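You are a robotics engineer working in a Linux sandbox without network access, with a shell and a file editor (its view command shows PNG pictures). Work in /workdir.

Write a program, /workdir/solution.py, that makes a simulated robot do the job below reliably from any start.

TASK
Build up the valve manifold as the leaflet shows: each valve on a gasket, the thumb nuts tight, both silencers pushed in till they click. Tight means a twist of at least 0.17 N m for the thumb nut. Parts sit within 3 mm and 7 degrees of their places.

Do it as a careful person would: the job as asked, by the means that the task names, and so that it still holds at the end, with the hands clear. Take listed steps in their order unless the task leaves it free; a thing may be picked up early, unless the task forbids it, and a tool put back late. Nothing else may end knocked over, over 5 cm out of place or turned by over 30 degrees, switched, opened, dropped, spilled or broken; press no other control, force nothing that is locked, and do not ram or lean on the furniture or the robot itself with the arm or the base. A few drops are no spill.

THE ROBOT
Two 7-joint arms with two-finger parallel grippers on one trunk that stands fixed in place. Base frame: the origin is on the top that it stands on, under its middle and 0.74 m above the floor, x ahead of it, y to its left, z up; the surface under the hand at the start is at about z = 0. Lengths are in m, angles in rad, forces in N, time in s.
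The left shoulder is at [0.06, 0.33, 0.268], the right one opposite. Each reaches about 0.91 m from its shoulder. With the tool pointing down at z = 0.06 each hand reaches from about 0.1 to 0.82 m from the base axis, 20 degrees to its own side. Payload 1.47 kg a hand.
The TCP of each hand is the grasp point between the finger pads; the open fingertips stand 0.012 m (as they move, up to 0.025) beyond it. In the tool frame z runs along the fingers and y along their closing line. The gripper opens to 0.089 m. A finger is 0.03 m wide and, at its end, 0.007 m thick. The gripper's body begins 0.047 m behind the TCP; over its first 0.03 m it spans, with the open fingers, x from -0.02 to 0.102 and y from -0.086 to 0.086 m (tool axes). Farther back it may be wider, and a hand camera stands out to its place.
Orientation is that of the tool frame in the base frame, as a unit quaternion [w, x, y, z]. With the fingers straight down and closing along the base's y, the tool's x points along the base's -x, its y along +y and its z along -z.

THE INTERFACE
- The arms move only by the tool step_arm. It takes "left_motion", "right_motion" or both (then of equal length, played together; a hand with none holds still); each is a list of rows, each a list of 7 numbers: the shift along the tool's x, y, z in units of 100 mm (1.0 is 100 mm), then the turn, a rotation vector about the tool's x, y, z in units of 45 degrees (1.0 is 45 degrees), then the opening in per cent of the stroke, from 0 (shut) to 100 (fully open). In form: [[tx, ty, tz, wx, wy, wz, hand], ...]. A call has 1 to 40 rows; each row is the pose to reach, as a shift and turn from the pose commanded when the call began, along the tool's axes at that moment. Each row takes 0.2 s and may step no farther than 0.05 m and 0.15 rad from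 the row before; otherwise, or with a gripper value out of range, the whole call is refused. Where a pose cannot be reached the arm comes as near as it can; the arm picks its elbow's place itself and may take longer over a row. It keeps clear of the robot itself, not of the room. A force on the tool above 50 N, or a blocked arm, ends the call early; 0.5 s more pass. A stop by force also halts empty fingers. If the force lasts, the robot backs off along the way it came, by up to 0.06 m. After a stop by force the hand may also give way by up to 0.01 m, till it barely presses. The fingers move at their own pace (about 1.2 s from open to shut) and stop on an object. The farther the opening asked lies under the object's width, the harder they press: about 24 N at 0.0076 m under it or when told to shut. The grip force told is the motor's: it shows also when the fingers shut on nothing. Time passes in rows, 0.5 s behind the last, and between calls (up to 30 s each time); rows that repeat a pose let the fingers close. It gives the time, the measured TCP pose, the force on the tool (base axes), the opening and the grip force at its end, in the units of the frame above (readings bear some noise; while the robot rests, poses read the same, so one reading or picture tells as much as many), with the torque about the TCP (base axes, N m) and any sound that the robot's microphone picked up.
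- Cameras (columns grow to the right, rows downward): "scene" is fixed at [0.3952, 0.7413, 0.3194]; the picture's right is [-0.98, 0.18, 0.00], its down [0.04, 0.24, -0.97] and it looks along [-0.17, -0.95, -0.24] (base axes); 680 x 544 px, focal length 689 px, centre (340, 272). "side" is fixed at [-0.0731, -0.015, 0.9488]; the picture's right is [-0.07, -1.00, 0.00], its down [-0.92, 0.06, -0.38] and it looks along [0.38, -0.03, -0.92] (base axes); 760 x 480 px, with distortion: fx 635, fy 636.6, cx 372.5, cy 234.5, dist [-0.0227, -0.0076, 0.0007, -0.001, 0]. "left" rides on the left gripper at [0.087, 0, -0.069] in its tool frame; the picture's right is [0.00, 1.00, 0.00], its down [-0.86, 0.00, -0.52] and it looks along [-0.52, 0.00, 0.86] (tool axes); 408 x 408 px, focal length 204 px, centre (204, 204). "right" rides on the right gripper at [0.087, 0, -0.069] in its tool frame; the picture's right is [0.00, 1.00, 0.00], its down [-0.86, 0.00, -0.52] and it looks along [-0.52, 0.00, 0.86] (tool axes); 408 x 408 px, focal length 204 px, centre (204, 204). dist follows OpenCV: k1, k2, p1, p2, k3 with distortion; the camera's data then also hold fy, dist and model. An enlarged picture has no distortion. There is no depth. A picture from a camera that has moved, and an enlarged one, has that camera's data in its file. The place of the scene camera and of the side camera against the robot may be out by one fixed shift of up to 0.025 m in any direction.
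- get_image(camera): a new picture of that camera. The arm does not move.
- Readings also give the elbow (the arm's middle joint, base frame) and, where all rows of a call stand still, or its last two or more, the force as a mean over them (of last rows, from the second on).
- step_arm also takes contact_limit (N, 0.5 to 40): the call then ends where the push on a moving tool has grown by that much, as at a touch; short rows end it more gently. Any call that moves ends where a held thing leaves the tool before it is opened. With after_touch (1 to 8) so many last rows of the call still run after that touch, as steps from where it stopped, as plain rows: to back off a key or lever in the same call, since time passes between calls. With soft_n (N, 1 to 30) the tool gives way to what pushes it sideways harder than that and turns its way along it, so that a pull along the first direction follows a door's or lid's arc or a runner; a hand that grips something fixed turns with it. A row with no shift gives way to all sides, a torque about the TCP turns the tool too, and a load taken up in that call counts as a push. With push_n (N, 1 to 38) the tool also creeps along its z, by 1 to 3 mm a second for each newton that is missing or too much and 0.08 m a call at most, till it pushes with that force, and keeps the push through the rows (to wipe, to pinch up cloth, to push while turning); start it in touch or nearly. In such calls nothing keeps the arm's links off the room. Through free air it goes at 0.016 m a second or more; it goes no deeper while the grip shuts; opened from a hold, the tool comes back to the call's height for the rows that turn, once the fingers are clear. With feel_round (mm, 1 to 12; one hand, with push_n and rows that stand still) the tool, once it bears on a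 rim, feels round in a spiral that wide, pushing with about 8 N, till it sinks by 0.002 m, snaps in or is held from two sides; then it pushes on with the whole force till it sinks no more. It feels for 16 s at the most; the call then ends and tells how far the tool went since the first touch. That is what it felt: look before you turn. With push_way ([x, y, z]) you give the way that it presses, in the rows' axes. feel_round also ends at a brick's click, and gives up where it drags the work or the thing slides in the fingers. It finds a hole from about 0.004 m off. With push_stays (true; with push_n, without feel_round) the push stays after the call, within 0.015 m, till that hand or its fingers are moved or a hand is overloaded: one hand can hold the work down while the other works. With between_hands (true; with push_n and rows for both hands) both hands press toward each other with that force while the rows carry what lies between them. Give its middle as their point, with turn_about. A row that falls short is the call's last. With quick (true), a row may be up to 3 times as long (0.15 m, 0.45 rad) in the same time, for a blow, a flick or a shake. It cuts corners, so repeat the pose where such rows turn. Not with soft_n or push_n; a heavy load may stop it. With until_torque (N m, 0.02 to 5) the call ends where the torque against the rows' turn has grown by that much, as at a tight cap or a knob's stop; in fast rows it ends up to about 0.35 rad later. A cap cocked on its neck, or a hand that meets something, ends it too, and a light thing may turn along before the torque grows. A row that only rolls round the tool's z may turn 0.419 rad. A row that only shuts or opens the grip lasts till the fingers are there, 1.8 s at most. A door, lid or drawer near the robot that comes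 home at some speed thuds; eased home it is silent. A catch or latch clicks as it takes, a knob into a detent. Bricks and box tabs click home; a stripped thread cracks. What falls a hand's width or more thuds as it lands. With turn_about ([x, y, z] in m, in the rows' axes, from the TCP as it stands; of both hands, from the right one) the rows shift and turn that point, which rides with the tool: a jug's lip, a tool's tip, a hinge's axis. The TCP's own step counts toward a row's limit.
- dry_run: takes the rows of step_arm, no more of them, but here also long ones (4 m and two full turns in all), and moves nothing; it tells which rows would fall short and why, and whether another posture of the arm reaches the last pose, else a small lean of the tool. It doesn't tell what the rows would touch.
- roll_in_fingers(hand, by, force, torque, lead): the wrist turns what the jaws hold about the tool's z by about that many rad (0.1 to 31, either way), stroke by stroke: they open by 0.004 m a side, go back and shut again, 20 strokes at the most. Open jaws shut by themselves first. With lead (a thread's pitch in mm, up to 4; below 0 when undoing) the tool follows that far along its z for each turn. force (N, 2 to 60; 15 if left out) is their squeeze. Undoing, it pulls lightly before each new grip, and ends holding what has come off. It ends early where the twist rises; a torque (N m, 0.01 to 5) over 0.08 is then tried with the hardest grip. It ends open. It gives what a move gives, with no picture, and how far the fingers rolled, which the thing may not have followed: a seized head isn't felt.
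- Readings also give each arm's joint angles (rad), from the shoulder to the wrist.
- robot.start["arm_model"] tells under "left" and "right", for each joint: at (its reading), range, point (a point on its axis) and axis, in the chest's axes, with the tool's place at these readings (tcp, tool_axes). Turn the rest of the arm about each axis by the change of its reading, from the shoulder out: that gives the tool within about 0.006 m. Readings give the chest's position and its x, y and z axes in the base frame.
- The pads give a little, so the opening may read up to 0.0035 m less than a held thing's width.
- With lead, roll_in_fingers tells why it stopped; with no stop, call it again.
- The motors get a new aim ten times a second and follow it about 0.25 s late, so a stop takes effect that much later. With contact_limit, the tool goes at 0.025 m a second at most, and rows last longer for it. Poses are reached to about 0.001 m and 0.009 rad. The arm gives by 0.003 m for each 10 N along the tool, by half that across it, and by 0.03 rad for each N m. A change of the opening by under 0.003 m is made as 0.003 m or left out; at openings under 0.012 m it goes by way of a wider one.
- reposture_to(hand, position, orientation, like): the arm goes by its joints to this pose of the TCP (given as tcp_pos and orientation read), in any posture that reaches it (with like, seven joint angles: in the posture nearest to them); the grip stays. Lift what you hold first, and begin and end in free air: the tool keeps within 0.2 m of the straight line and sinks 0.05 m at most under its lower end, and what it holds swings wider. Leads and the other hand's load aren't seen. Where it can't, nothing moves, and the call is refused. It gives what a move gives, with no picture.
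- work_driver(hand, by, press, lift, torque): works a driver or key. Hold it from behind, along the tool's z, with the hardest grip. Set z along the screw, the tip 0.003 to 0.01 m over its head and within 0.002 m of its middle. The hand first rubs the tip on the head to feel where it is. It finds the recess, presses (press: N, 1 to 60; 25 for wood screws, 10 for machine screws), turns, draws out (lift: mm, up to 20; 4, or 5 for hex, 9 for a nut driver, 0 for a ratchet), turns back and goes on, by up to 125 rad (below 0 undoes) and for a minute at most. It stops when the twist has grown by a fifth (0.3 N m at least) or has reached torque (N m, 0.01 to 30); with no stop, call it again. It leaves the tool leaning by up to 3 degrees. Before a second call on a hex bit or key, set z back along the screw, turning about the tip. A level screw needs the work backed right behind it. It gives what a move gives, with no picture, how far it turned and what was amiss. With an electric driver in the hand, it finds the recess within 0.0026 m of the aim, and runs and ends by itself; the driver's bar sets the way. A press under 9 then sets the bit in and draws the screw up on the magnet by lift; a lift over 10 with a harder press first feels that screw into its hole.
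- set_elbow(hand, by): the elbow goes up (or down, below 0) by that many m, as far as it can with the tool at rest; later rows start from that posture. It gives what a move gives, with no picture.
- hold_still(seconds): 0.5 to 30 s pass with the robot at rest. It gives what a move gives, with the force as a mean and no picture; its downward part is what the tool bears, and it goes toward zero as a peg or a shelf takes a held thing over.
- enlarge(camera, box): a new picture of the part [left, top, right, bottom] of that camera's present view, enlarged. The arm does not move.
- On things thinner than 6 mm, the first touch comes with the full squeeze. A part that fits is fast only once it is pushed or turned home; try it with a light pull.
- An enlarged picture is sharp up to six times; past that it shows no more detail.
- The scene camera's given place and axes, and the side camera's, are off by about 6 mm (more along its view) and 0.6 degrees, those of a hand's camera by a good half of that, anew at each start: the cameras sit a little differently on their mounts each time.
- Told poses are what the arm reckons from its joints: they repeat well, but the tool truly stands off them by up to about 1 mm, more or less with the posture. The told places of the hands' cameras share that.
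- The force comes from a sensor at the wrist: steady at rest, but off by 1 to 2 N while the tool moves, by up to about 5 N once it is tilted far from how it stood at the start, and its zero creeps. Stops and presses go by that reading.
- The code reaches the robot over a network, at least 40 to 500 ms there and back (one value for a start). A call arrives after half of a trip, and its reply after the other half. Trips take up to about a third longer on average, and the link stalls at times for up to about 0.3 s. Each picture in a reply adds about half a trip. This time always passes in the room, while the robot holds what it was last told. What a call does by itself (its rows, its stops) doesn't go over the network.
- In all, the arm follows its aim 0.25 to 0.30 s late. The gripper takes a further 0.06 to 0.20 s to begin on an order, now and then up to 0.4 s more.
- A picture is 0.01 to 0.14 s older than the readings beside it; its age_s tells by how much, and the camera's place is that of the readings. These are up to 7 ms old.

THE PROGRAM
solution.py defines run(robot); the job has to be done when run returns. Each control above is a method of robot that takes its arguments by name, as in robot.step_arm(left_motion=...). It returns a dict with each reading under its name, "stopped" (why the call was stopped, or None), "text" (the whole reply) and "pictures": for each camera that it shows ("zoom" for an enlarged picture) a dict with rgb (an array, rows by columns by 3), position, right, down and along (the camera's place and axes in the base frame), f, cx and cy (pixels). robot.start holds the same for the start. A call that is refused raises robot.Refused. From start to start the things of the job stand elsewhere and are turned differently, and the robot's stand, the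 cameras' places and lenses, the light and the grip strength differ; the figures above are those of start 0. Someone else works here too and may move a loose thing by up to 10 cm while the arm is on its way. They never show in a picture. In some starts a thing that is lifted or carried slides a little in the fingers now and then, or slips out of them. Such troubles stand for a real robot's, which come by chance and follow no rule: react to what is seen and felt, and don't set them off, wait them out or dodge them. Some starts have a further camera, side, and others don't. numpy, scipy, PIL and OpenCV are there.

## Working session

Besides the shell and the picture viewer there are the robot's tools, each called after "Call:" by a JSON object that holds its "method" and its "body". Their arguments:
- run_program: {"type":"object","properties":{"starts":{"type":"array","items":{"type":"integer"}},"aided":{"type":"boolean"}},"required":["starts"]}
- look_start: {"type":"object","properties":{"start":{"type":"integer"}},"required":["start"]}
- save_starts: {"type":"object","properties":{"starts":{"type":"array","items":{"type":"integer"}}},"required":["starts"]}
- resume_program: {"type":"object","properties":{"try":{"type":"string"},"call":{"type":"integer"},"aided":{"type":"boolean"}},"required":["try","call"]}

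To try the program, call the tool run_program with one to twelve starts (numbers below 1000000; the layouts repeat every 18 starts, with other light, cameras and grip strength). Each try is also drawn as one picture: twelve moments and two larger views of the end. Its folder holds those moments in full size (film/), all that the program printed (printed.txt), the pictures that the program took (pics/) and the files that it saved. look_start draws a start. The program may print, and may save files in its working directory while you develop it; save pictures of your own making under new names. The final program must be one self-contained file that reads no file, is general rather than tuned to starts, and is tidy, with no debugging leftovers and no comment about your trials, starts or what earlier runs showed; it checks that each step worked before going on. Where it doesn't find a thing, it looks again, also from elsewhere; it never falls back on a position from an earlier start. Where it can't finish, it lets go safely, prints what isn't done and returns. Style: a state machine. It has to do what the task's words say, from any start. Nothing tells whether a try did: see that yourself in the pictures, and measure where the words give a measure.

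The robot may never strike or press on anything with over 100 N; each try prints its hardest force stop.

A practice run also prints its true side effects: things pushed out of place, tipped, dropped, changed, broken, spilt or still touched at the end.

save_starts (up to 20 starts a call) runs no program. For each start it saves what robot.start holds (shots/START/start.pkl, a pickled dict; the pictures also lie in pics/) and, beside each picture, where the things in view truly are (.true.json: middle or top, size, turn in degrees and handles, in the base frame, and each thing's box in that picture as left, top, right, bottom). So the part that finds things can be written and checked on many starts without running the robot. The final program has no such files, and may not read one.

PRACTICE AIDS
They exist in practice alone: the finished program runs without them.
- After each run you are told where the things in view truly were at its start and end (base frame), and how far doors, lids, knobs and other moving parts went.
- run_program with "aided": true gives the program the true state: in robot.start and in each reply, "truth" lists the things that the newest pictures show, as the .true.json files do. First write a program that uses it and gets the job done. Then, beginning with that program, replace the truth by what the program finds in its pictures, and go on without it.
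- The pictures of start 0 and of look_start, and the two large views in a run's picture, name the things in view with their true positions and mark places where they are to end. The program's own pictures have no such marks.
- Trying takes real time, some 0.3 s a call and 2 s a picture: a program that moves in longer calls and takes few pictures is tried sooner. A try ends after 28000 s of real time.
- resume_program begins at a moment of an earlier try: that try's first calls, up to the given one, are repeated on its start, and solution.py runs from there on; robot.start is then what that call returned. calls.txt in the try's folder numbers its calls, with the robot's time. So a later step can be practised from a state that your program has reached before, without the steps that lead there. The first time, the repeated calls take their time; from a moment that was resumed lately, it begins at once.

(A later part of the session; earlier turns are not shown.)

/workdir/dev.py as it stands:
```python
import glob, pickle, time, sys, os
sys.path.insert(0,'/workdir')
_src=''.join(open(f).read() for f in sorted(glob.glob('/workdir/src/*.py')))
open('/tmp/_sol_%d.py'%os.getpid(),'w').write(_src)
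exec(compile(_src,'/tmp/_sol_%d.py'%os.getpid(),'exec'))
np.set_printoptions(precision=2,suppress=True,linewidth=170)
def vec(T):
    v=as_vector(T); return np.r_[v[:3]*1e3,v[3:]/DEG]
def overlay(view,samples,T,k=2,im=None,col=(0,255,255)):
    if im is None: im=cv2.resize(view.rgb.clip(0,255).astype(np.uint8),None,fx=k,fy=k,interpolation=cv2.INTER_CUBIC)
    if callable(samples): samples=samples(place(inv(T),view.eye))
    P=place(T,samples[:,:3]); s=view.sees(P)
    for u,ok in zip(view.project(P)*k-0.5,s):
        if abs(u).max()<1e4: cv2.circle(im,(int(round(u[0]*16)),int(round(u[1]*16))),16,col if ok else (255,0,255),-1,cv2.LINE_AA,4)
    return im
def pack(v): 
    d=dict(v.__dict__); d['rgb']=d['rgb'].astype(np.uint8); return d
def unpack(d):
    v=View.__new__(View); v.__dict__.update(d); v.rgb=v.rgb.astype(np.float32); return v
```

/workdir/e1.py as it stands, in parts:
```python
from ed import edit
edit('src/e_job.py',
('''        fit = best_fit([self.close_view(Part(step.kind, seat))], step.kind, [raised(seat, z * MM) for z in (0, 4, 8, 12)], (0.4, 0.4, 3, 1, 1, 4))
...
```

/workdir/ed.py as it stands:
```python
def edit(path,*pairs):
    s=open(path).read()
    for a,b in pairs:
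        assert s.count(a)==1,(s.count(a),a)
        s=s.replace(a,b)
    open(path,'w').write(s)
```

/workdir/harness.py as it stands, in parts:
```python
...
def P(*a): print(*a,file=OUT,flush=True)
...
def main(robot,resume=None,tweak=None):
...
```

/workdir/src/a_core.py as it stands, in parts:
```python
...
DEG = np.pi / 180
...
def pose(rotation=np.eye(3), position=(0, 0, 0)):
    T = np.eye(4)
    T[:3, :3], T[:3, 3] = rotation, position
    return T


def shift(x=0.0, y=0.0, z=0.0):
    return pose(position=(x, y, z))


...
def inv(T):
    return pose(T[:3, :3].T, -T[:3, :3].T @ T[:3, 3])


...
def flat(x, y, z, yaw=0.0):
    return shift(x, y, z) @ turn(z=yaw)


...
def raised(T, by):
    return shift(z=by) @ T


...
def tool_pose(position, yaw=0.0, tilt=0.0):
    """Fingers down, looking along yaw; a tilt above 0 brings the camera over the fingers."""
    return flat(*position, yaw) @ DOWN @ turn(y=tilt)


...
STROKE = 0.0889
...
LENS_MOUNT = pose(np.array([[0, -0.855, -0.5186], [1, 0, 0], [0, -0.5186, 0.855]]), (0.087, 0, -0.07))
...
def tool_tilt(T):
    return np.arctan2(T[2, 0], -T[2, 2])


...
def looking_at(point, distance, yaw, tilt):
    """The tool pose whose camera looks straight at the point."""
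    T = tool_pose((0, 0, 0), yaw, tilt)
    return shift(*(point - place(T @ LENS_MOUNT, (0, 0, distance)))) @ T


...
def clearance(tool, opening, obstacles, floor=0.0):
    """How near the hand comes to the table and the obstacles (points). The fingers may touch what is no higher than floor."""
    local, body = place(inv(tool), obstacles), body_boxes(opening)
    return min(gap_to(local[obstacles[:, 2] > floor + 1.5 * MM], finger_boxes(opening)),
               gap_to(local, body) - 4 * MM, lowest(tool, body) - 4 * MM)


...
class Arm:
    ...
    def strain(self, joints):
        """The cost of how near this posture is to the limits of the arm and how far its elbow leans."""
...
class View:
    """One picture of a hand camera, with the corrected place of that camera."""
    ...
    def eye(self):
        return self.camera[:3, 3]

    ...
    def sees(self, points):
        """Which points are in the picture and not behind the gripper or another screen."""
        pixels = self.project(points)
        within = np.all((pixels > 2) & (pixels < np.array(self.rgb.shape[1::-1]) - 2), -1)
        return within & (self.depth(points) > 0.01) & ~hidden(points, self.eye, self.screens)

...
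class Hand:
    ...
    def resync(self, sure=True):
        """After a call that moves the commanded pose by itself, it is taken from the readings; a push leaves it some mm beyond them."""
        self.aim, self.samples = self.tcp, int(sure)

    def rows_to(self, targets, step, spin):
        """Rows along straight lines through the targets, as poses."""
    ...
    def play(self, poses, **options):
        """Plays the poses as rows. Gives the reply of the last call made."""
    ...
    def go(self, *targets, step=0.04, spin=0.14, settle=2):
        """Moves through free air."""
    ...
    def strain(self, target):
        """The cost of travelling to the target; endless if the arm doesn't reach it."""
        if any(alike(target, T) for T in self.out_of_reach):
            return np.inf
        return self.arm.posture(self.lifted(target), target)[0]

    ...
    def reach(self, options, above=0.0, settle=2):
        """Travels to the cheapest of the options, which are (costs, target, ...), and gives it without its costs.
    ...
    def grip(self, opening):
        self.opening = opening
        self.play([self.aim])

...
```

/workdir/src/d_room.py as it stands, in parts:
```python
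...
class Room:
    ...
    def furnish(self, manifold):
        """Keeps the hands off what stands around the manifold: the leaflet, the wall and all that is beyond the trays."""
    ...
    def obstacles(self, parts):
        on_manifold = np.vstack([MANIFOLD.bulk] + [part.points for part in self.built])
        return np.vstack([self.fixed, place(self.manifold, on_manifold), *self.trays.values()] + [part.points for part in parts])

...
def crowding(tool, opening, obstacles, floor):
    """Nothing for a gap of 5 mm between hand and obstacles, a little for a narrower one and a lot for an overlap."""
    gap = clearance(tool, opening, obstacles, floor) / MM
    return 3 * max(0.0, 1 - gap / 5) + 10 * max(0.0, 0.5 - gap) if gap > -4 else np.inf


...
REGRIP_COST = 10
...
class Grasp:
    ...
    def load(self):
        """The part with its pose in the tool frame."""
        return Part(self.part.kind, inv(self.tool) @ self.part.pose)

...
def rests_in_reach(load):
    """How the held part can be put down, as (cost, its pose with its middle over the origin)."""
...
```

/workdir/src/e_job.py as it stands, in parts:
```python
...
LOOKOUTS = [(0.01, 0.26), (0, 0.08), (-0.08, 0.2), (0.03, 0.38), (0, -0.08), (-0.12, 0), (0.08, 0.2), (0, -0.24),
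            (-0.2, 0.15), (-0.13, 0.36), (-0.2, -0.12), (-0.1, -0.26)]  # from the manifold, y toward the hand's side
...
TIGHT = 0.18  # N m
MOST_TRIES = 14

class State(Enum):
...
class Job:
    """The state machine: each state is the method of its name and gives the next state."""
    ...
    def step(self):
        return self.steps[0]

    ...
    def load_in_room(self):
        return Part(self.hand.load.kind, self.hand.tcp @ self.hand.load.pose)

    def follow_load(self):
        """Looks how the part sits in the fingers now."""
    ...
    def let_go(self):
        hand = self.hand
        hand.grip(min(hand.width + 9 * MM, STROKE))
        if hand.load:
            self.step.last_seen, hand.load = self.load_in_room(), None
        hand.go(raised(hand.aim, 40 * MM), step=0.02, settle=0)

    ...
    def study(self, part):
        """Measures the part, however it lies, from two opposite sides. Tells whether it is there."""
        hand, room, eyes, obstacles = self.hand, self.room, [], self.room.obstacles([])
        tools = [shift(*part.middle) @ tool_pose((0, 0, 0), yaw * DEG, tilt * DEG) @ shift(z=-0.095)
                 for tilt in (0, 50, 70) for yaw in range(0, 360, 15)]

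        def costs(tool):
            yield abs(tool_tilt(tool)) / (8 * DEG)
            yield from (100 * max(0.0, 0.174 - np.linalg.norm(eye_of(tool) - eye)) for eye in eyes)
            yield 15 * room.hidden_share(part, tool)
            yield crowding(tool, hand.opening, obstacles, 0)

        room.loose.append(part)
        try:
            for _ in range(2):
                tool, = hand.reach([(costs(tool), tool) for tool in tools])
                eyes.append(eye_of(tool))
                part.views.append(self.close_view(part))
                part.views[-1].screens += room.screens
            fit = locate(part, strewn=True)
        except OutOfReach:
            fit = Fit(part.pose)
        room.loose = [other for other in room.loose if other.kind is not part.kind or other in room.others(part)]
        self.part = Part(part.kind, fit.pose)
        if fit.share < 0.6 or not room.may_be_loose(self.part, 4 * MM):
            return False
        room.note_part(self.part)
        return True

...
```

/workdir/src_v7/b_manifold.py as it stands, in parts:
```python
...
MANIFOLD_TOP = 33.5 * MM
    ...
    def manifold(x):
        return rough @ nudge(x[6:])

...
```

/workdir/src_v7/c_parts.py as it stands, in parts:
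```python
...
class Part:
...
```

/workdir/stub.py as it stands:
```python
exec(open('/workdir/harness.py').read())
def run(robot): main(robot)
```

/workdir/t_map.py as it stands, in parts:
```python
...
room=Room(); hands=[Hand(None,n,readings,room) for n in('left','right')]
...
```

```bash
cd /workdir && python3 - <<'E'
from ed import edit
edit('src/e_job.py',
('''        tools = [shift(*part.middle) @ tool_pose((0, 0, 0), yaw * DEG, tilt * DEG) @ shift(z=-0.095)
                 for tilt in (0, 50, 70) for yaw in range(0, 360, 15)]

        def costs(tool):
            yield abs(tool_tilt(tool)) / (8 * DEG)
''','''        tools = [(tilt / 8 + 50 * abs(aside), tool_pose(part.middle, yaw * DEG, tilt * DEG) @ shift(0, aside, -0.095))
                 for tilt in (0, 50, 70) for aside in (0, -0.06, 0.06) for yaw in range(0, 360, 15)]

        def costs(cost, tool):
            yield cost
'''),
('[(costs(tool), tool) for tool in tools]','[(costs(cost, tool), tool) for cost, tool in tools]'))
E
cat > t_cov.py <<'E'
from t_map import *
xs=np.arange(0.5,-0.04,-0.02); ys=np.arange(0.56,-0.66,-0.02)
G=np.array([[(x,y,0.01) for y in ys] for x in xs])
for hand,mx,my in[(hands[1],0.303,0.06),(hands[1],0.303,-0.14),(hands[1],0.253,-0.04),(hands[0],0.303,-0.14),(hands[0],0.253,0.01)]:
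    room.furnish(flat(mx,my,MANIFOLD_TOP)); seen=np.zeros(G.shape[:2],int); used=[]
    for x,y in LOOKOUTS:
        point=np.array([mx+x,my+hand.side*y,0.01])
        for tilt,yaw in itertools.product((25,55),(60,20,100,-20,-60)):
            tool=looking_at(point,0.27,hand.side*yaw*DEG,tilt*DEG)
            if clearance(tool,STROKE,room.fixed)>0 and hand.strain(tool)<np.inf: break
        else: used.append('-'); continue
        used.append((tilt,yaw)); cam=tool@LENS_MOUNT
        v=View(dict(rgb=np.zeros((408,408,3)),f=204/0.14*0.27*0.955,cx=204,cy=204,right=cam[:3,0],down=cam[:3,1],along=cam[:3,2],position=cam[:3,3]),np.eye(4),tool,STROKE)
        seen+=np.all([v.sees(G+d) for d in np.array([[1,0,0],[-1,0,0],[0,1,0],[0,-1,0]])*0.02],0)
    print(hand.name,mx,my,used)
    for x,row in zip(xs,seen):
        print(f'{x:5.2f} '+''.join('#' if min(np.hypot(x-0.06,abs(y)-0.33),np.hypot(x-0.02,y))<0.065 or (x>mx+0.135 and abs(y-my)<0.23) or abs(y-my)>0.44 else (str(min(n,9)) if n else '.') for y,n in zip(ys,row)))
E
python3 t_cov.py
```

```text
right 0.303 0.06 [(25, 60), (25, 60), (25, 60), (25, 60), (25, 60), (25, 60), (25, 60), (25, 60), (55, 20), (55, 20), (25, 60), (25, 60)]
 0.50 ###...........#######################111.......###############
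 0.48 ###...........#######################1111......###############
 0.46 ###...........#######################1111.1....###############
 0.44 ###...........#######################1111321.11###############
 0.42 ###........1...111.1...111.21112221222133321111###############
 0.40 ###......11111111221111112212222233222333332111###############
 0.38 ###.....111111112221111122211222333233333333211###############
 0.36 ###...11111111222222112222221233333323443322211###############
 0.34 ###..111111112233222122222221123343324443222221###############
 0.32 ###...11112111333222212222223224444443443222221###############
 0.30 ###....1222222233322221322233323444444443222221###############
 0.28 ###....2222222233322122333333332444433333333211###############
 0.26 ###..111222222223331222233333332344332223432222###############
 0.24 ###.1111222222223332223333223333233222224432222###############
 0.22 ###..111122222222533233323222333322222333443222###############
 0.20 ###...11112222233244433331222334422323333322211###############
 0.18 ###...11112222322233333221222243332344322121111###############
 0.16 ###....1111232222213322222133233222242221111111###############
 0.14 ###....1111222222111222222122222222333221111111###############
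 0.12 ###.....111##2222111222222322211223333211111##1###############
 0.10 ###......######211111222223322112233322111####################
 0.08 ###......######111111122232###111332222111####################
 0.06 ###......######11111112232#####11222222111####################
 0.04 ###......######1111111122#######1122222111####################
 0.02 ###......######1111111121#######1111122111####################
-0.00 ###........##...111111211#######111111..1111##1###############
-0.02 ###.............11111.1111#####1111111....11111###############
right 0.303 -0.14 [(25, 60), (25, 60), (25, 60), (25, 60), (25, 60), (25, 60), (25, 60), (25, 60), (55, 60), (25, 60), (55, 60), (25, 60)]
 0.50 #############...........#######################111.......#####
 0.48 #############...........#######################1111......#####
 0.46 #############...........#######################1111.1....#####
 0.44 #############...........#######################1111321.11#####
 0.42 #############........1...111.1...111.21112221222133321111#####
 0.40 #############......11111111221111112212222233222333332111#####
 0.38 #############.....111111112221111122211222333233333333211#####
 0.36 #############...11111111222222112222221233333323443322211#####
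 0.34 #############..111111112233222122222221123343324443222221#####
 0.32 #############...11112111333222212222223224444443443222221#####
 0.30 #############....1222222233322221322233323444444443322222#####
 0.28 #############....2222222233322122333333332444433334432222#####
 0.26 #############..111222222223331222233333332344332334432222#####
 0.24 #############.1111222222223332222233223333233223334432222#####
 0.22 #############..111122222222433223223222333222333333443222#####
 0.20 #############...11112222233243333221223444311343333322211#####
 0.18 #############...11112333322233333212333343332343322121111#####
 0.16 #############....1222332222213323322233233222233221111111#####
 0.14 #############....2222222222111233332222222222223221111111#####
 0.12 #############.....22222222211122333222221122##22311111111#####
 0.10 ###############....22222221111123333222211######111111111#####
 0.08 ###############....22222111###112332222111######.11111111#####
 0.06 ###############.....221111#####12322211111######..111111.#####
 0.04 ###############.....11111#######1121111111######..1111...#####
 0.02 ###############......1111#######1111111111######...1.....#####
-0.00 #############........1111#######1..111111111##1..........#####
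-0.02 #############.........1111#####1....1111111111...........#####
right 0.253 -0.04 [(25, 60), (25, 60), (25, 20), (25, 60), (25, 60), (55, 60), (25, 60), (25, 60), (55, 20), (55, 20), (55, 20), (25, 60)]
 0.50 ########...........#######################..........##########
 0.48 ########...........#######################..........##########
 0.46 ########...........#######################.11.......##########
 0.44 ########...........#######################111.......##########
 0.42 ########...........#######################1111......##########
 0.40 ########...........#######################111122...1##########
 0.38 ########........1....11.1....11.21111221121113321111##########
 0.36 ########.......111.1111111.1111112122222222233332111##########
 0.34 ########.....111111112221111122212222233223333332111##########
 0.32 ########....1111111122222111222221223334333333332211##########
 0.30 ########..111111112222222122222221233344434333222211##########
 0.28 ########...11112111233222212222222123344443443222221##########
 0.26 ########...11122212333222212222222112444443433322222##########
 0.24 ########....2222222233322212332223113444443343232211##########
 0.22 ########...12222222233332222333322122344333233333221##########
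 0.20 ########.1111222222224432222233222322343322224332222##########
 0.18 ########..111122223333333222222222332222222333332222##########
 0.16 ########..111122222333444322223222333331223333422221##########
 0.14 ########...11112222332344333311223344222333332222111##########
 0.12 ########...##1122221233333322112234322222442##111111##########
 0.10 ########.######121123322322221113332222233######1111##########
 0.08 ########.######111222222222###122221222233######1111##########
 0.06 ########.######11222222222#####22211111333######1111##########
 0.04 ########.######1122211222#######2221112223######1111##########
 0.02 ########.######1221111122#######2211112222######1111##########
-0.00 ########...##..2111111122#######211111222222##111111##########
-0.02 ########.......11111111122#####211111111122211111111##########
left 0.303 -0.14 [(25, 60), (25, 60), (25, 60), (25, 60), (25, 60), (25, 60), (25, 60), (25, 60), (55, 60), (25, 20), (55, 60), (25, 60)]
 0.50 #############........111#######################..........#####
 0.48 #############.......1111#######################..........#####
 0.46 #############1....1.1111#######################..........#####
 0.44 #############111.1231111#######################..........#####
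 0.42 #############111112333122212221112.111...1.111...1.......#####
 0.40 #############111123333322233222221221111112211111111.....#####
 0.38 #############1112333333332333222112221111122211111111....#####
 0.36 #############111222334432333333212222221122222211111111..#####
 0.34 #############1122222344423343321122222221222332211111111.#####
 0.32 #############112223234434444442232222221222233311121111..#####
 0.30 #############11333333444444443233322231222233322222221...#####
 0.28 #############22223343333344442333333332212233322222222...#####
 0.26 #############2222234422233443233333332222133322222222111.#####
 0.24 #############22222344322223323333223322222333222222221111#####
 0.22 #############1222344333222222333222322322334222222221111.#####
 0.20 #############111222333333311344432212233334233222221111..#####
 0.18 #############111112122333323334333321233333222333321111..#####
 0.16 #############11111111223322223323322233233122222332221...#####
 0.14 #############11111111223322222222222333321112222222222...#####
 0.12 #############1111111113332222112222233322111##2222222....#####
 0.10 ###############111111122322221122223333211######2222.....#####
 0.08 ###############1111111.1112###112222332111######2222.....#####
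 0.06 ###############1111.....11#####11122232111######122......#####
 0.04 ###############11.......1#######1111211111######111......#####
 0.02 ###############........11#######1111111111######11.......#####
-0.00 #############...........1#######1111..111111##1111.......#####
-0.02 #############............1#####1111....1111111111........#####
left 0.253 0.01 [(25, 60), (25, 60), (25, 20), (25, 60), (25, 60), (55, 60), (25, 60), (25, 60), (25, -20), (55, 60), (55, 20), (55, 60)]
 0.50 ######..........#######################...........############
 0.48 ######........1.#######################...........############
 0.46 ######........11#######################...........############
 0.44 ######.......111#######################...........############
 0.42 ######.......111#######################...........############
 0.40 ######1...121111#######################...........############
 0.38 ######11112331112211221111..11......11............############
 0.36 ######11112333322222222212121111.1121111.111......############
 0.34 ######111233333322233222211221111112211111111.....############
 0.32 ######11123333333244332221222221112222211111111...############
 0.30 ######112222333334443332122222221222222211111111..############
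 0.28 ######112222244434444321122222221222222211111111..############
 0.26 ######12222333434444432122222221222222311122111...############
 0.24 ######112222334344444312232223312222233222222221..############
 0.22 ######22112334333344432222333322223223222222221111############
 0.20 ######22222334333435322222233222222343222222211111############
 0.18 ######22222333333345533322223222222343332222211111############
 0.16 ######12222333333343444443222222233433332222111111############
 0.14 ######11122223333433334443321233333433322222111111############
 0.12 ######11111##2234433323443211223333233222221##1111############
 0.10 ######111######333332223332111222332232212######11############
 0.08 ######111######333332221221###222222222221######11############
 0.06 ######111######33332111122#####22222222221######1.############
 0.04 ######111######3322111112#######2222112222######1.############
 0.02 ######111######2221111111#######2222111222######..############
-0.00 ######.1111##222211111111#######222111112221##11..############
-0.02 ######..111112222111111111#####2222111111222111...############
```

```bash
cd /workdir && cp stub.py solution.py
```

```text
(no output)
```

Call:
{"method": "run_program", "body": {"starts": [149], "aided": true}}

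```text
start 149: the program ran to its end; ended at 1615 s after 944 calls; force stops 0; side effects: none; picture: runs/047_start149/film.png
truly, at the start (base frame, m): valve gasket middle [0.258, 0.322, 0.019], turned -91.0 degrees; solenoid valve middle [0.355, 0.212, 0.019], turned -91.0 degrees; valve gasket middle [0.257, 0.268, 0.019], turned -91.0 degrees; solenoid valve middle [0.357, 0.32, 0.019], turned -91.0 degrees; valve gasket middle [0.256, 0.214, 0.019], turned -91.0 degrees; solenoid valve middle [0.356, 0.266, 0.019], turned -91.0 degrees; thumb nut middle [0.255, -0.2, 0.013], turned 93.0 degrees; thumb nut middle [0.258, -0.254, 0.013], turned 93.0 degrees; thumb nut middle [0.335, -0.301, 0.013], turned -5.0 degrees; silencer middle [0.294, -0.284, 0.013], turned 120.0 degrees; silencer middle [0.316, -0.195, 0.013], turned 51.0 degrees; leaflet middle [0.545, 0.026, 0.133], turned -92.0 degrees; grey valve tray middle [0.312, 0.267, 0.009], turned -91.0 degrees; valve manifold middle [0.303, 0.01, 0.038], turned -90.0 degrees; yellow parts tray middle [0.293, -0.252, 0.011], turned -87.0 degrees
truly, at the end (base frame, m): valve gasket middle [0.303, -0.039, 0.034], turned -90.0 degrees; solenoid valve middle [0.313, 0.06, 0.05], turned -90.0 degrees; valve gasket middle [0.303, 0.009, 0.034], turned -90.0 degrees; solenoid valve middle [0.314, 0.01, 0.05], turned -90.0 degrees; valve gasket middle [0.303, 0.06, 0.034], turned -90.0 degrees; solenoid valve middle [0.314, -0.041, 0.05], turned -90.0 degrees; thumb nut middle [0.303, 0.06, 0.072], turned 93.0 degrees; thumb nut middle [0.303, 0.01, 0.072], turned 109.0 degrees; thumb nut middle [0.303, -0.04, 0.072], turned -79.0 degrees; silencer middle [0.303, 0.114, 0.044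], turned -178.0 degrees; silencer middle [0.303, -0.094, 0.044], turned -69.0 degrees; blue t-shirt middle [0.302, -0.519, 0.04], its own corners (two of the hem, then the upper outer ends) [[0.346, -0.578, 0.006], [0.298, -0.542, 0.005], [0.309, -0.42, 0.005], [0.385, -0.558, 0.005]], the middle of its top edge [0.295, -0.494, 0.061], 17% lying open; orange t-shirt middle [0.302, 0.541, 0.04], its own corners (two of the hem, then the upper outer ends) [[0.346, 0.482, 0.006], [0.298, 0.518, 0.005], [0.309, 0.64, 0.005], [0.385, 0.502, 0.005]], the middle of its top edge [0.295, 0.566, 0.061], 17% lying open; shirt basket middle [0.3, -0.515, 0.025], turned -90.0 degrees; shirt basket middle [0.3, 0.545, 0.025], turned -90.0 degrees; grey valve tray middle [0.312, 0.267, 0.009], turned -91.0 degrees
PICK: the blue valve didn't come up in the fingers
PICK: the fingers met something on their way down to the silencer
The manifold is built.
```

```bash
cd /workdir && grep -n -B14 -A8 "PRINT PICK" runs/047_start149/o.txt | cut -c1-260; grep -E "^(CARRY|NEXT_STEP)" runs/047_start149/o.txt | cut -c1-80 | grep CARRY
```

```text
72-   truth ('valve gasket', [0.303, 0.06, 0.035], -90.0, 0)
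73-   fit check v36 share 0.79 moved [ 0.34 -0.05  0.19 -0.03  0.18  0.08] at [304.04  58.64  33.35] up [-0. -0.  1.]
74-NEXT_STEP #212 280s cpu 21 gasket on station 2
75-CHECK #212 280s cpu 21 gasket on station 2
76-   truth ('valve gasket', [0.303, 0.009, 0.035], -90.0, 0)
77-   fit check v38 share 0.84 moved [ 0.39 -0.66  0.27  0.08  0.15 -0.04] at [304.01   8.03  33.58] up [-0. -0.  1.]
78-NEXT_STEP #218 286s cpu 23 blue valve on station 1
79-FIND #218 286s cpu 23 blue valve on station 1
80-   stock v39 strewn=False 2.3s blu[345,212,19]0.94 yel[347,320,19]0.92 gre[346,266,21]0.83 grey
81-   truth ('solenoid valve', [0.355, 0.212, 0.019], -91.0, 0)
82-   fit inspect v40 share 0.91 moved [ 0.06 -0.08 -0.09 -0.03 -0.19  0.01] at [345.2  211.83   4.94] up [ 0.01 -0.    1.  ]
83-PICK #228 302s cpu 26 blue valve on station 1
84-   #235 314s {'contact_limit': 5} 21 | None | [345.3 212.1  37.7] F [-0.3, -0.3, 0.1] T [0.04, -0.06, 0.01] w 0.036 0.0 q7 0.367
85-   #237 318s {'contact_limit': 12} 6 | row 6: the held thing left the tool | [345.7 212.   67.9] F [-0.1, -0.1, 0.1] T [0.01, -0.02, -0.01] w 0.0 16.9 q7 0.361
86:PRINT PICK: the blue valve didn't come up in the fingers
87-RECOVER #237 318s cpu 26 blue valve on station 1
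88-CHECK #240 321s cpu 26 blue valve on station 1
89-   truth ('valve gasket', [0.303, 0.06, 0.035], -90.0, 0)
90-   fit check v42 share 0.09 moved [  0.05  -0.05  29.06 179.9   -0.41  -0.14] at [303.76  58.73  65.23] up [-0.  0. -1.]
91-FIND #246 328s cpu 27 blue valve on station 1
92-   stock v43 strewn=False 2.4s yel[348,320,18]0.96 blu[343,212,17]0.95 gre[346,266,18]0.92 grey
93-   stock v43 strewn=True 5.2s blu[343,213,18]0.95 grey
94-   truth ('solenoid valve', [0.353, 0.213, 0.019], -90.0, 0)
--
272-CHECK #743 1275s cpu 92 thumb nut on station 1
273-   truth ('solenoid valve', [0.313, 0.06, 0.05], -90.0, 0) ('thumb nut', [0.303, 0.06, 0.072], 93.0, 0)
274-   fit check v91 share 0.74 moved [-0.05  0.1  -0.74 -0.01  0.01 -0.  ] at [302.51  60.02  63.89] up [ 0. -0.  1.]
275-NEXT_STEP #749 1280s cpu 94 thumb nut on station 2
276-CHECK #749 1280s cpu 94 thumb nut on station 2
277-   truth ('solenoid valve', [0.314, 0.01, 0.05], -90.0, 0) ('thumb nut', [0.303, 0.01, 0.072], 109.0, 0)
278-   fit check v93 share 0.66 moved [-0.07  0.   -0.73  0.17 -0.19  0.  ] at [302.53   9.93  63.92] up [0. 0. 1.]
279-NEXT_STEP #755 1286s cpu 95 silencer in the left exhaust
280-FIND #755 1286s cpu 95 silencer in the left exhaust
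281-   stock v94 strewn=False 3.8s sil[313,-198,12]1.00 sil[296,-289,11]0.97 sil[348,-99,14]0.61 grey yellow
282-   truth ('silencer', [0.293, -0.285, 0.013], -151.0, 90)
283-   fit inspect v95 share 0.94 moved [-1.39  0.17 -0.15 -0.08  0.03  0.02] at [ 281.38 -262.83   12.48] up [-1.  0. -0.]
284-PICK #765 1305s cpu 103 silencer in the left exhaust
285-   #772 1320s {'contact_limit': 5} 21 | row 20: TOUCH | [ 302.3 -299.2   39. ] F [-1.1, -0.2, 0.6] T [0.06, -0.12, -0.01] w 0.0208 0.0 q7 -2.332
286:PRINT PICK: the fingers met something on their way down to the silencer
287-RECOVER #772 1320s cpu 106 silencer in the left exhaust
288-CHECK #775 1324s cpu 106 silencer in the left exhaust
289-   fit check v97 share 0.00 moved [-0.01 -0.03 -0.87  0.08 -0.03 -0.  ] at [302.5  113.87  18.24] up [0. 0. 1.]
290-FIND #781 1329s cpu 108 silencer in the left exhaust
291-   truth ('silencer', [0.293, -0.285, 0.013], -151.0, 90)
292-   truth ('silencer', [0.293, -0.285, 0.013], -151.0, 90)
293-   fit study v99 share 0.99 moved [-1.37 -0.21 -0.73 -0.22 -0.18 -0.02] at [ 280.84 -262.3    13.85] up [-1. -0. -0.]
294-   study -> True
CARRY #116 135s cpu 7 gasket on station 1
CARRY #153 194s cpu 13 gasket on station 2
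CARRY #188 248s cpu 18 gasket on station 3
CARRY #270 377s cpu 41 blue valve on station 1
CARRY #305 428s cpu 45 yellow valve on station 2
CARRY #342 486s cpu 49 green valve on station 3
CARRY #395 584s cpu 64 thumb nut on station 1
CARRY #509 809s cpu 76 thumb nut on station 2
CARRY #648 1085s cpu 89 thumb nut on station 3
CARRY #826 1427s cpu 120 silencer in the left exhaust
CARRY #899 1552s cpu 137 silencer in the right exhaust
```

```bash
cd /workdir && cat > exp_drop.py <<'E'
# development: the held part is left at awkward spots, and the job has to fetch it again
exec(open('/workdir/harness.py').read())
def make_tweak(spots,steps=1):
    spots=list(spots)
    def leave(job,x,y,yaws,falls):
        hand=job.hand; obst=job.room.obstacles([]); options=[]
        for cost,rest in rests_in_reach(hand.load):
            if cost>=REGRIP_COST and len(list(rests_in_reach(hand.load)))>1 and min(c for c,_ in rests_in_reach(hand.load))<REGRIP_COST: continue
            axis=rest[:3,2]; a0=np.arctan2(axis[1],axis[0])
            for k,yaw in enumerate(yaws):
                for f in falls:
                    tool=flat(x,y,f+0.001,yaw*DEG-a0)@rest@inv(hand.load.pose)
                    options.append(([f*300+k*0.3,crowding(tool,job.grasp.width+0.009,obst,0)],tool))
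        tool,=hand.reach(options,0.01); hand.go(tool)
        P('   LEFT AT',job.load_in_room().middle*1e3,'axis',job.load_in_room().pose[:3,2],'by',hand.name)
        job.let_go()
    carry=Job.carry
    def test_carry(self):
        if not spots: return carry(self)
        x,y,yaw,*fall=spots[0]; step=self.step
        P(f'== TEST {spots[0]} t={time.time()-T0:.0f}')
        self.follow_load()
        step.tries=step.misses=self.setbacks=0; step.tried.clear()
        try: leave(self,x,y,[yaw,yaw+180,yaw+20,yaw-20,yaw+200,yaw+160],fall or (0,0.015))
        except OutOfReach:
            if step.__dict__.get('swapped')==spots[0]: P('   SKIPPED'); spots.pop(0); return State.CARRY
            step.swapped=spots[0]
            leave(self,0.195,self.room.manifold[1,3]-0.08,range(0,360,30),(0,))
            self.part=step.last_seen
            return State.CHANGE_HANDS
        spots.pop(0)
        step.last_seen=Part(step.kind,self.room.manifold@raised(step.seat,0.08))
        return State.CHECK
    Job.carry=test_carry
    def tweak(job,w): job.steps=job.steps[:steps]
    return tweak
T0=time.time()
E
cat > solution.py <<'E'
exec(open('/workdir/exp_drop.py').read())
def run(robot): main(robot,resume=('047_start149',899),tweak=make_tweak([(0.107,-0.225,0),(0.165,-0.33,90),(0.11,-0.02,90)]))
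E
```

```text
(no output)
```

Call:
{"method": "resume_program", "body": {"try": "047_start149", "call": 899}}

```text
start 149: the program ran to its end; ended at 1802 s after 163 calls; force stops 0; side effects: none; picture: runs/048_start149/film.png
truly, at the start (base frame, m): valve gasket middle [0.258, 0.322, 0.019], turned -91.0 degrees; solenoid valve middle [0.355, 0.212, 0.019], turned -91.0 degrees; valve gasket middle [0.257, 0.268, 0.019], turned -91.0 degrees; solenoid valve middle [0.357, 0.32, 0.019], turned -91.0 degrees; valve gasket middle [0.256, 0.214, 0.019], turned -91.0 degrees; solenoid valve middle [0.356, 0.266, 0.019], turned -91.0 degrees; thumb nut middle [0.255, -0.2, 0.013], turned 93.0 degrees; thumb nut middle [0.258, -0.254, 0.013], turned 93.0 degrees; thumb nut middle [0.335, -0.301, 0.013], turned -5.0 degrees; silencer middle [0.294, -0.284, 0.013], turned 120.0 degrees; silencer middle [0.316, -0.195, 0.013], turned 51.0 degrees; leaflet middle [0.545, 0.026, 0.133], turned -92.0 degrees; grey valve tray middle [0.312, 0.267, 0.009], turned -91.0 degrees; valve manifold middle [0.303, 0.01, 0.038], turned -90.0 degrees; yellow parts tray middle [0.293, -0.252, 0.011], turned -87.0 degrees
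truly, at the end (base frame, m): valve gasket middle [0.303, -0.039, 0.034], turned -90.0 degrees; solenoid valve middle [0.313, 0.06, 0.05], turned -90.0 degrees; valve gasket middle [0.303, 0.009, 0.034], turned -90.0 degrees; solenoid valve middle [0.314, 0.01, 0.05], turned -90.0 degrees; valve gasket middle [0.303, 0.06, 0.034], turned -90.0 degrees; solenoid valve middle [0.314, -0.041, 0.05], turned -90.0 degrees; thumb nut middle [0.303, 0.06, 0.072], turned 93.0 degrees; thumb nut middle [0.303, 0.01, 0.072], turned 109.0 degrees; thumb nut middle [0.303, -0.04, 0.072], turned -79.0 degrees; silencer middle [0.303, 0.114, 0.044], turned -178.0 degrees; silencer middle [0.303, -0.094, 0.044], turned -73.0 degrees; blue t-shirt middle [0.302, -0.519, 0.04], its own corners (two of the hem, then the upper outer ends) [[0.346, -0.578, 0.006], [0.298, -0.542, 0.005], [0.309, -0.42, 0.005], [0.385, -0.558, 0.005]], the middle of its top edge [0.295, -0.494, 0.061], 17% lying open; orange t-shirt middle [0.302, 0.541, 0.04], its own corners (two of the hem, then the upper outer ends) [[0.346, 0.482, 0.006], [0.298, 0.518, 0.005], [0.309, 0.64, 0.005], [0.385, 0.502, 0.005]], the middle of its top edge [0.295, 0.566, 0.061], 17% lying open; shirt basket middle [0.3, -0.515, 0.025], turned -90.0 degrees; shirt basket middle [0.3, 0.545, 0.025], turned -90.0 degrees; grey valve tray middle [0.312, 0.267, 0.009], turned -91.0 degrees
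The manifold is built.
```

```bash
cd /workdir && cut -c1-200 runs/048_start149/o.txt | head -90
```

```text
CARRY #899 0s cpu 1 silencer in the right exhaust
== TEST (0.107, -0.225, 0) t=1139
   fit follow_load v0 share 0.99 moved [-0.93  0.15 -0.33  0.13 -1.29  0.  ] at [ 293.84 -310.22   43.14] up [ 1.    0.   -0.04]
   REFUSED reposture_to it found no way there; nothing moved
   REFUSED reposture_to it found no way there; nothing moved
   REFUSED reposture_to it found no way there; nothing moved
   REFUSED reposture_to it found no way there; nothing moved
   LEFT AT [195.22 -71.52   9.  ] axis [-0.  1.  0.] by right
   yaw 90 tilt 53 [ 1.69  0.49 -0.43  2.05 -0.08  1.52  2.83]
CHANGE_HANDS #915 1576s cpu 2 silencer in the right exhaust
FIND #919 1583s cpu 2 silencer in the right exhaust
   fit study v2 share 0.93 moved [   0.83   -0.15   -0.68    3.72   -0.36 -179.9 ] at [ 194.81 -102.07    9.63] up [-1.   -0.   -0.04]
   study -> True
PICK #929 1596s cpu 4 silencer in the right exhaust
   #936 1617s {'contact_limit': 5} 21 | None | [195.7 -54.8  28. ] F [-0.2, 1.0, 0.2] T [-0.09, -0.01, 0.06] w 0.0253 0.0 q7 -2.985
   #938 1620s {'contact_limit': 12} 6 | None | [195.5 -54.8  57.8] F [-0.3, 1.2, 0.0] T [-0.11, -0.02, 0.05] w 0.0157 25.9 q7 -2.896
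   grasp [195.22 -64.1    8.16] (0, 0, 38) depth 6.5 yaw 89 roll 0 tilt 55 gap 0.005 width 0.0157 25.9 held [ 12.15   0.    49.21 170.59   0.   -57.43]
CARRY #938 1620s cpu 4 silencer in the right exhaust
== TEST (0.107, -0.225, 0) t=1183
   fit follow_load v3 share 0.99 moved [-1.2   0.19  0.26  0.14  0.45 -0.  ] at [ 194.9  -101.93   38.48] up [ 1.    0.   -0.03]
   REFUSED reposture_to it found no way there; nothing moved
   REFUSED reposture_to it found no way there; nothing moved
   REFUSED reposture_to it found no way there; nothing moved
   REFUSED reposture_to it found no way there; nothing moved
   SKIPPED
   yaw 180 tilt 0 [ 0.64 -0.41  0.02  2.52  0.01  1.02  0.65]
CARRY #947 1633s cpu 5 silencer in the right exhaust
== TEST (0.165, -0.33, 90) t=1192
   fit follow_load v4 share 0.97 moved [-1.46 -0.07  0.74 -0.12 -0.69 -0.  ] at [340.13 119.91 150.11] up [ 0.61 -0.    0.79]
   LEFT AT [195.02 -71.61   8.73] axis [ 0.  1. -0.] by left
   yaw 90 tilt 53 [ 1.09 -0.01  0.04  2.74  2.46  0.57 -2.83]
CHANGE_HANDS #955 1645s cpu 5 silencer in the right exhaust
FIND #959 1651s cpu 5 silencer in the right exhaust
   fit study v6 share 0.93 moved [   0.42   -1.14    0.56    1.92   -0.04 -179.56] at [ 193.93 -100.96    9.26] up [-1.   -0.   -0.03]
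   study -> True
PICK #969 1664s cpu 7 silencer in the right exhaust
   #976 1684s {'contact_limit': 5} 20 | None | [194.  -54.1  28.7] F [1.2, 1.3, 3.8] T [0.35, 0.09, -0.15] w 0.0248 0.1 q7 2.84
   #978 1688s {'contact_limit': 12} 6 | None | [193.6 -54.   58.7] F [1.0, 1.0, 3.6] T [0.37, 0.08, -0.14] w 0.0157 26.3 q7 2.84
   grasp [194.03 -62.98   8.31] (0, 0, 38) depth 6.5 yaw 90 roll 0 tilt 55 gap 0.005 width 0.0157 26.3 held [ 10.9    0.    49.46 170.98   0.   -56.28]
CARRY #978 1688s cpu 7 silencer in the right exhaust
== TEST (0.165, -0.33, 90) t=1226
   fit follow_load v7 share 1.00 moved [-1.08 -0.51 -0.39 -0.36 -1.05 -0.  ] at [ 193.4  -101.18   38.17] up [ 1.    0.   -0.04]
   SKIPPED
   yaw 90 tilt 55 [ 1.66  0.55 -0.39  2.01 -0.09  1.53  2.84]
CARRY #979 1688s cpu 7 silencer in the right exhaust
== TEST (0.11, -0.02, 90) t=1226
   fit follow_load v8 share 1.00 moved [-0.08 -0.19  0.09 -0.27 -0.02 -0.  ] at [ 193.21 -101.09   38.08] up [ 1.    0.   -0.04]
   LEFT AT [195.23 -70.92   8.51] axis [-0.  1. -0.] by right
   yaw 91 tilt 53 [ 1.69  0.49 -0.42  2.05 -0.09  1.51  2.82]
CHANGE_HANDS #987 1697s cpu 7 silencer in the right exhaust
FIND #991 1704s cpu 7 silencer in the right exhaust
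   fit study v10 share 0.92 moved [ -0.74   0.54  -0.37   0.49   0.13 179.67] at [ 195.74 -101.42    8.02] up [-1.  0.  0.]
   study -> True
PICK #1001 1717s cpu 10 silencer in the right exhaust
   #1008 1737s {'contact_limit': 5} 20 | None | [196.1 -54.1  27.8] F [-0.1, 1.1, 0.3] T [-0.08, -0.01, 0.03] w 0.0248 0.0 q7 -2.998
   #1010 1740s {'contact_limit': 12} 6 | None | [195.8 -54.   58.2] F [0.0, 1.1, 0.6] T [-0.05, 0.0, 0.02] w 0.0157 26.2 q7 -2.902
   grasp [195.78 -63.42   8.06] (0, 0, 38) depth 6.5 yaw 90 roll 0 tilt 55 gap 0.005 width 0.0157 26.2 held [ 10.86   0.    50.17 171.7    0.   -54.03]
CARRY #1010 1740s cpu 10 silencer in the right exhaust
== TEST (0.11, -0.02, 90) t=1258
   fit follow_load v11 share 0.99 moved [ 0.52 -0.21  0.37  0.23 -2.16  0.  ] at [ 195.36 -100.92   38.76] up [ 1.    0.   -0.03]
   SKIPPED
   yaw 90 tilt 55 [ 1.    0.05  0.08  2.76  2.49  0.67 -2.9 ]
CARRY #1011 1740s cpu 10 silencer in the right exhaust
   fit follow_load v12 share 1.00 moved [-0.68  0.11 -0.15  0.02 -0.61 -0.  ] at [ 195.47 -101.09   38.08] up [ 1.    0.   -0.05]
   REFUSED reposture_to it found no way there; nothing moved
   yaw 100 tilt -38 [ 1.12  0.85  0.03  1.2  -0.17  1.72 -0.22]
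LOWER #1019 1754s cpu 10 silencer in the right exhaust
   fit follow_load v13 share 0.97 moved [-0.82  0.05  0.38 -0.43  0.41  0.  ] at [303.38 -94.11  41.72] up [-0.01 -0.01  1.  ]
   #1022 1758s {'contact_limit': 5} 11 | row 11: TOUCH | [ 307.  -116.9   66.8] F [-0.9, 1.3, -0.3] T [-0.06, -0.02, -0.09] w 0.0157 26.0 q7 -0.209
CHECK #1024 1761s cpu 10 silencer in the right exhaust
   fit follow_manifold v14 share 0.51 moved [-0.18 -0.51 -0.   -0.    0.   -0.18] at [302.42   9.4   33.65] up [ 0. -0.  1.]
   fit check v15 share 0.92 moved [-0.26  0.07  1.72 -0.31 -0.73 -0.  ] at [302.45 -94.02  20.91] up [ 0.01 -0.01  1.  ]
PRESS_HOME #1034 1772s cpu 11 silencer in the right exhaust
   #1039 1785s {'contact_limit': 26} 20 | row 20: TOUCH | [303.3 -93.9  93.4] F [-0.4, -0.3, 2.0] T [0.02, -0.02, 0.01] w 0.0 20.1 q7 -0.801 heard=snap
CHECK #1040 1786s cpu 11 silencer in the right exhaust
   fit check v17 share 0.91 moved [-0.17  0.06  0.02 -0.09 -0.59 -0.  ] at [302.54 -94.03  19.22] up [ 0.01 -0.    1.  ]
NEXT_STEP #1046 1792s cpu 13 
FINISH #1046 1792s cpu 13 
PRINT The manifold is built.
END 1801.9 165.50888323783875
```

```bash
cd /workdir && cat >> exp_drop.py <<'E'
def adopt(tweak):
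    """The job of another try of the same start goes on in this one, with its part lost."""
    def both(job,w):
        tweak(job,w)
        job.left.readings.update({k:v for k,v in w.start.items() if k not in('pictures','truth')})
        for h in job.hands: h.resync(); h.load=None; h.opening=h.width
        job.step.last_seen=Part(job.step.kind,job.room.manifold@raised(job.step.seat,0.08))
        return State.CHECK
    return both
E
cat > solution.py <<'E'
exec(open('/workdir/exp_drop.py').read())
def run(robot): main(robot,resume=('047_start149',899),tweak=adopt(make_tweak([])))
E
sed -i 's/^MOST_TRIES = 14/MOST_TRIES = 14/' src/e_job.py; sed -i 's/^T0=time.time()/T0=time.time(); dev.MOST_TRIES=4/' exp_drop.py
```

```text
(no output)
```

Call:
{"method": "resume_program", "body": {"try": "046_start149", "call": 997}}

```text
start 149: the program ran to its end; ended at 1933 s after 79 calls; force stops 0; side effects: none; picture: runs/049_start149/film.png
truly, at the start (base frame, m): valve gasket middle [0.258, 0.322, 0.019], turned -91.0 degrees; solenoid valve middle [0.355, 0.212, 0.019], turned -91.0 degrees; valve gasket middle [0.257, 0.268, 0.019], turned -91.0 degrees; solenoid valve middle [0.357, 0.32, 0.019], turned -91.0 degrees; valve gasket middle [0.256, 0.214, 0.019], turned -91.0 degrees; solenoid valve middle [0.356, 0.266, 0.019], turned -91.0 degrees; thumb nut middle [0.255, -0.2, 0.013], turned 93.0 degrees; thumb nut middle [0.258, -0.254, 0.013], turned 93.0 degrees; thumb nut middle [0.335, -0.301, 0.013], turned -5.0 degrees; silencer middle [0.294, -0.284, 0.013], turned 120.0 degrees; silencer middle [0.316, -0.195, 0.013], turned 51.0 degrees; leaflet middle [0.545, 0.026, 0.133], turned -92.0 degrees; grey valve tray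 middle [0.312, 0.267, 0.009], turned -91.0 degrees; valve manifold middle [0.303, 0.01, 0.038], turned -90.0 degrees; yellow parts tray middle [0.293, -0.252, 0.011], turned -87.0 degrees
truly, at the end (base frame, m): valve gasket middle [0.303, -0.04, 0.034], turned -90.0 degrees; solenoid valve middle [0.313, 0.06, 0.05], turned -90.0 degrees; valve gasket middle [0.303, 0.009, 0.034], turned -90.0 degrees; solenoid valve middle [0.314, 0.009, 0.05], turned -90.0 degrees; valve gasket middle [0.303, 0.06, 0.034], turned -90.0 degrees; solenoid valve middle [0.314, -0.04, 0.05], turned -90.0 degrees; thumb nut middle [0.303, 0.06, 0.072], turned 108.0 degrees; thumb nut middle [0.303, 0.01, 0.072], turned 110.0 degrees; thumb nut middle [0.303, -0.04, 0.072], turned -72.0 degrees; silencer middle [0.303, 0.114, 0.044], turned 110.0 degrees; silencer middle [0.303, -0.094, 0.045], turned -78.0 degrees; blue t-shirt middle [0.302, -0.519, 0.04], its own corners (two of the hem, then the upper outer ends) [[0.346, -0.578, 0.006], [0.298, -0.542, 0.005], [0.309, -0.42, 0.005], [0.385, -0.558, 0.005]], the middle of its top edge [0.295, -0.494, 0.061], 17% lying open; orange t-shirt middle [0.302, 0.541, 0.04], its own corners (two of the hem, then the upper outer ends) [[0.346, 0.482, 0.006], [0.298, 0.518, 0.005], [0.309, 0.64, 0.005], [0.385, 0.502, 0.005]], the middle of its top edge [0.295, 0.566, 0.061], 17% lying open; shirt basket middle [0.3, -0.515, 0.025], turned -90.0 degrees; shirt basket middle [0.3, 0.545, 0.025], turned -90.0 degrees; grey valve tray middle [0.312, 0.267, 0.009], turned -91.0 degrees
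Not done: silencer in the right exhaust
```

```bash
cd /workdir && cut -c1-220 runs/049_start149/o.txt | head -90
```

```text
CHECK #899 0s cpu 1 silencer in the right exhaust
   fit check v1 share 0.15 moved [ 0.03  0.02  8.38  0.06  0.01 -0.  ] at [302.74 -94.07  27.57] up [0. 0. 1.]
FIND #905 1803s cpu 3 silencer in the right exhaust
   stock v2 strewn=False 3.7s sil[297,-177,15]0.89 sil[314,-55,94]0.79 sil[261,-4,12]0.76 thu[326,5,74]0.72 thu-X[301,-49,92]0.67 thu-X[303,4,90]0.67 grey yellow
   stock v2 strewn=True 9.1s sil[299,-157,34]0.89 sil[263,-1,33]0.84 sil[310,-2,104]0.73 grey yellow
   fit study v4 share 0.89 moved [  13.65   -6.97   26.65 -142.9    25.18   74.26] at [ 303.04 -144.74   25.34] up [-0.97  0.04 -0.23]
   study -> True
PICK #920 1836s cpu 18 silencer in the right exhaust
   #927 1853s {'contact_limit': 5} 20 | None | [ 294.4 -188.3   33.5] F [-0.2, -0.1, 0.8] T [0.02, -0.05, 0.0] w 0.0253 0.1 q7 -0.843
   #929 1857s {'contact_limit': 12} 6 | None | [ 294.5 -188.6   63.3] F [-0.2, 0.1, 0.5] T [0.0, -0.05, 0.01] w 0.0157 25.6 q7 -0.843
   grasp [ 294.5  -188.69   14.81] (0, 0, 46) depth 6.5 yaw -101 roll 0 tilt 0 gap 0.005 width 0.0157 25.6 held [  44.43    0.      8.16 -111.76    0.    141.11]
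SET_ASIDE #929 1857s cpu 19 silencer in the right exhaust
   #934 1868s {'contact_limit': 5} 10 | row 10: TOUCH | [ 297.3 -257.2   32.9] F [-0.5, -0.5, 0.8] T [0.08, -0.11, -0.02] w 0.0157 25.9 q7 1.119
   yaw 100 tilt -13 [ 0.14 -0.48  0.02  3.    0.39  0.66  1.24]
FIND #936 1871s cpu 22 silencer in the right exhaust
   fit study v6 share 0.97 moved [  -0.58   -1.48    0.27    1.81   -0.01 -179.66] at [ 303.6  -297.92   14.06] up [-1.    0.01 -0.02]
   study -> True
PICK #946 1884s cpu 24 silencer in the right exhaust
   #953 1898s {'contact_limit': 5} 20 | None | [ 295.3 -251.    33.2] F [1.4, 0.9, 3.8] T [0.38, 0.17, -0.2] w 0.0243 0.1 q7 2.902
   #955 1901s {'contact_limit': 12} 6 | None | [ 295.1 -250.9   63.6] F [1.5, 1.0, 3.7] T [0.37, 0.19, -0.22] w 0.0157 25.9 q7 2.84
   grasp [ 296.97 -260.51   13.34] (0, 0, 38) depth 6.5 yaw 100 roll 0 tilt 55 gap 0.005 width 0.0157 25.9 held [ 11.68  -0.    49.87 171.14  -0.   -55.77]
CARRY #955 1901s cpu 24 silencer in the right exhaust
   fit follow_load v7 share 1.00 moved [-0.75 -0.19 -0.14  0.14 -0.97  0.  ] at [ 303.34 -297.85   43.72] up [ 1.    0.   -0.03]
   yaw 180 tilt -37 [ 0.57  0.27 -0.04  2.15  0.33  1.31  0.35]
LOWER #960 1909s cpu 24 silencer in the right exhaust
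   fit follow_load v8 share 0.99 moved [-1.12  0.08  0.49 -0.22  0.22  0.  ] at [301.37 -94.19  42.34] up [-0. -0.  1.]
   #963 1914s {'contact_limit': 5} 11 | row 11: TOUCH | [324.3 -94.   66.3] F [-3.9, 0.6, 2.4] T [-0.11, -0.33, 0.05] w 0.0157 26.2 q7 0.333
CHECK #965 1916s cpu 24 silencer in the right exhaust
   fit check v10 share 0.93 moved [-0.02  0.06  1.6  -0.29 -0.47 -0.  ] at [302.7  -94.03  20.79] up [ 0.01 -0.01  1.  ]
FINISH #971 1923s cpu 25 silencer in the right exhaust
PRINT Not done: silencer in the right exhaust
END 1932.7 96.48107933998108
```

```bash
cd /workdir && cat > exp_drop.py <<'E'
# development: the held part is left at awkward spots (set down at x, y and bowled along a heading), and the job has to fetch it again
exec(open('/workdir/harness.py').read())
def make_tweak(spots,steps=1,most=7):
    spots=list(spots); dev.MOST_TRIES=most
    def leave(job,x,y,yaws,falls):
        hand=job.hand; obst=job.room.obstacles([]); options=[]
        rests=sorted(rests_in_reach(hand.load),key=lambda r:r[0])
        for cost,rest in rests[:2]:
            axis=rest[:3,2] if job.step.kind.is_round else rest[:3,0]; a0=np.arctan2(axis[1],axis[0])
            for k,yaw in enumerate(yaws):
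                for f in falls:
                    tool=flat(x,y,f+0.001,yaw*DEG-a0)@rest@inv(hand.load.pose)
                    options.append(([cost+f*300+k*0.3,crowding(tool,job.grasp.width+0.009,obst,0)],tool))
        tool,=hand.reach(options,0.01); hand.go(tool)
        P('   LEFT AT',job.load_in_room().middle*1e3,'axis',job.load_in_room().pose[:3,2],'by',hand.name)
        job.let_go()
    def bowl(job,heading,length,speed):
        hand=job.hand; way=np.array([np.cos(heading*DEG),np.sin(heading*DEG),0])
        hand.grip(0); back=shift(*-0.03*way)@hand.aim
        hand.go(back,raised(back,-0.04+0.002),step=0.02)
        hand.play(hand.rows_to([shift(*way*(0.01+length))@hand.aim],speed*0.2,0.1))
        hand.resync(); hand.play(hand.rows_to([shift(*-0.02*way+0.04*Z)@hand.aim],0.02,0.1)); hand.resync()
    carry=Job.carry
    def test_carry(self):
        if not spots: return carry(self)
        x,y,heading,length,speed=spots.pop(0); step=self.step
        P(f'== TEST {x,y,heading,length,speed} t={time.time()-T0:.0f}')
        self.follow_load()
        step.tries=step.misses=self.setbacks=0; step.tried.clear()
        try: leave(self,x,y,[heading+90,heading-90],(0,0.015))
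        except OutOfReach: P('   SKIPPED'); return State.CARRY
        if length: bowl(self,heading,length,speed)
        step.last_seen=Part(step.kind,self.room.manifold@raised(step.seat,0.08))
        return State.CHECK
    Job.carry=test_carry
    def tweak(job,w): job.steps=job.steps[:steps]
    return tweak
T0=time.time()
E
cat > solution.py <<'E'
exec(open('/workdir/exp_drop.py').read())
def run(robot): main(robot,resume=('047_start149',899),tweak=make_tweak([(0.125,-0.13,-95,0.06,0.08)]))
E
```

```text
(no output)
```

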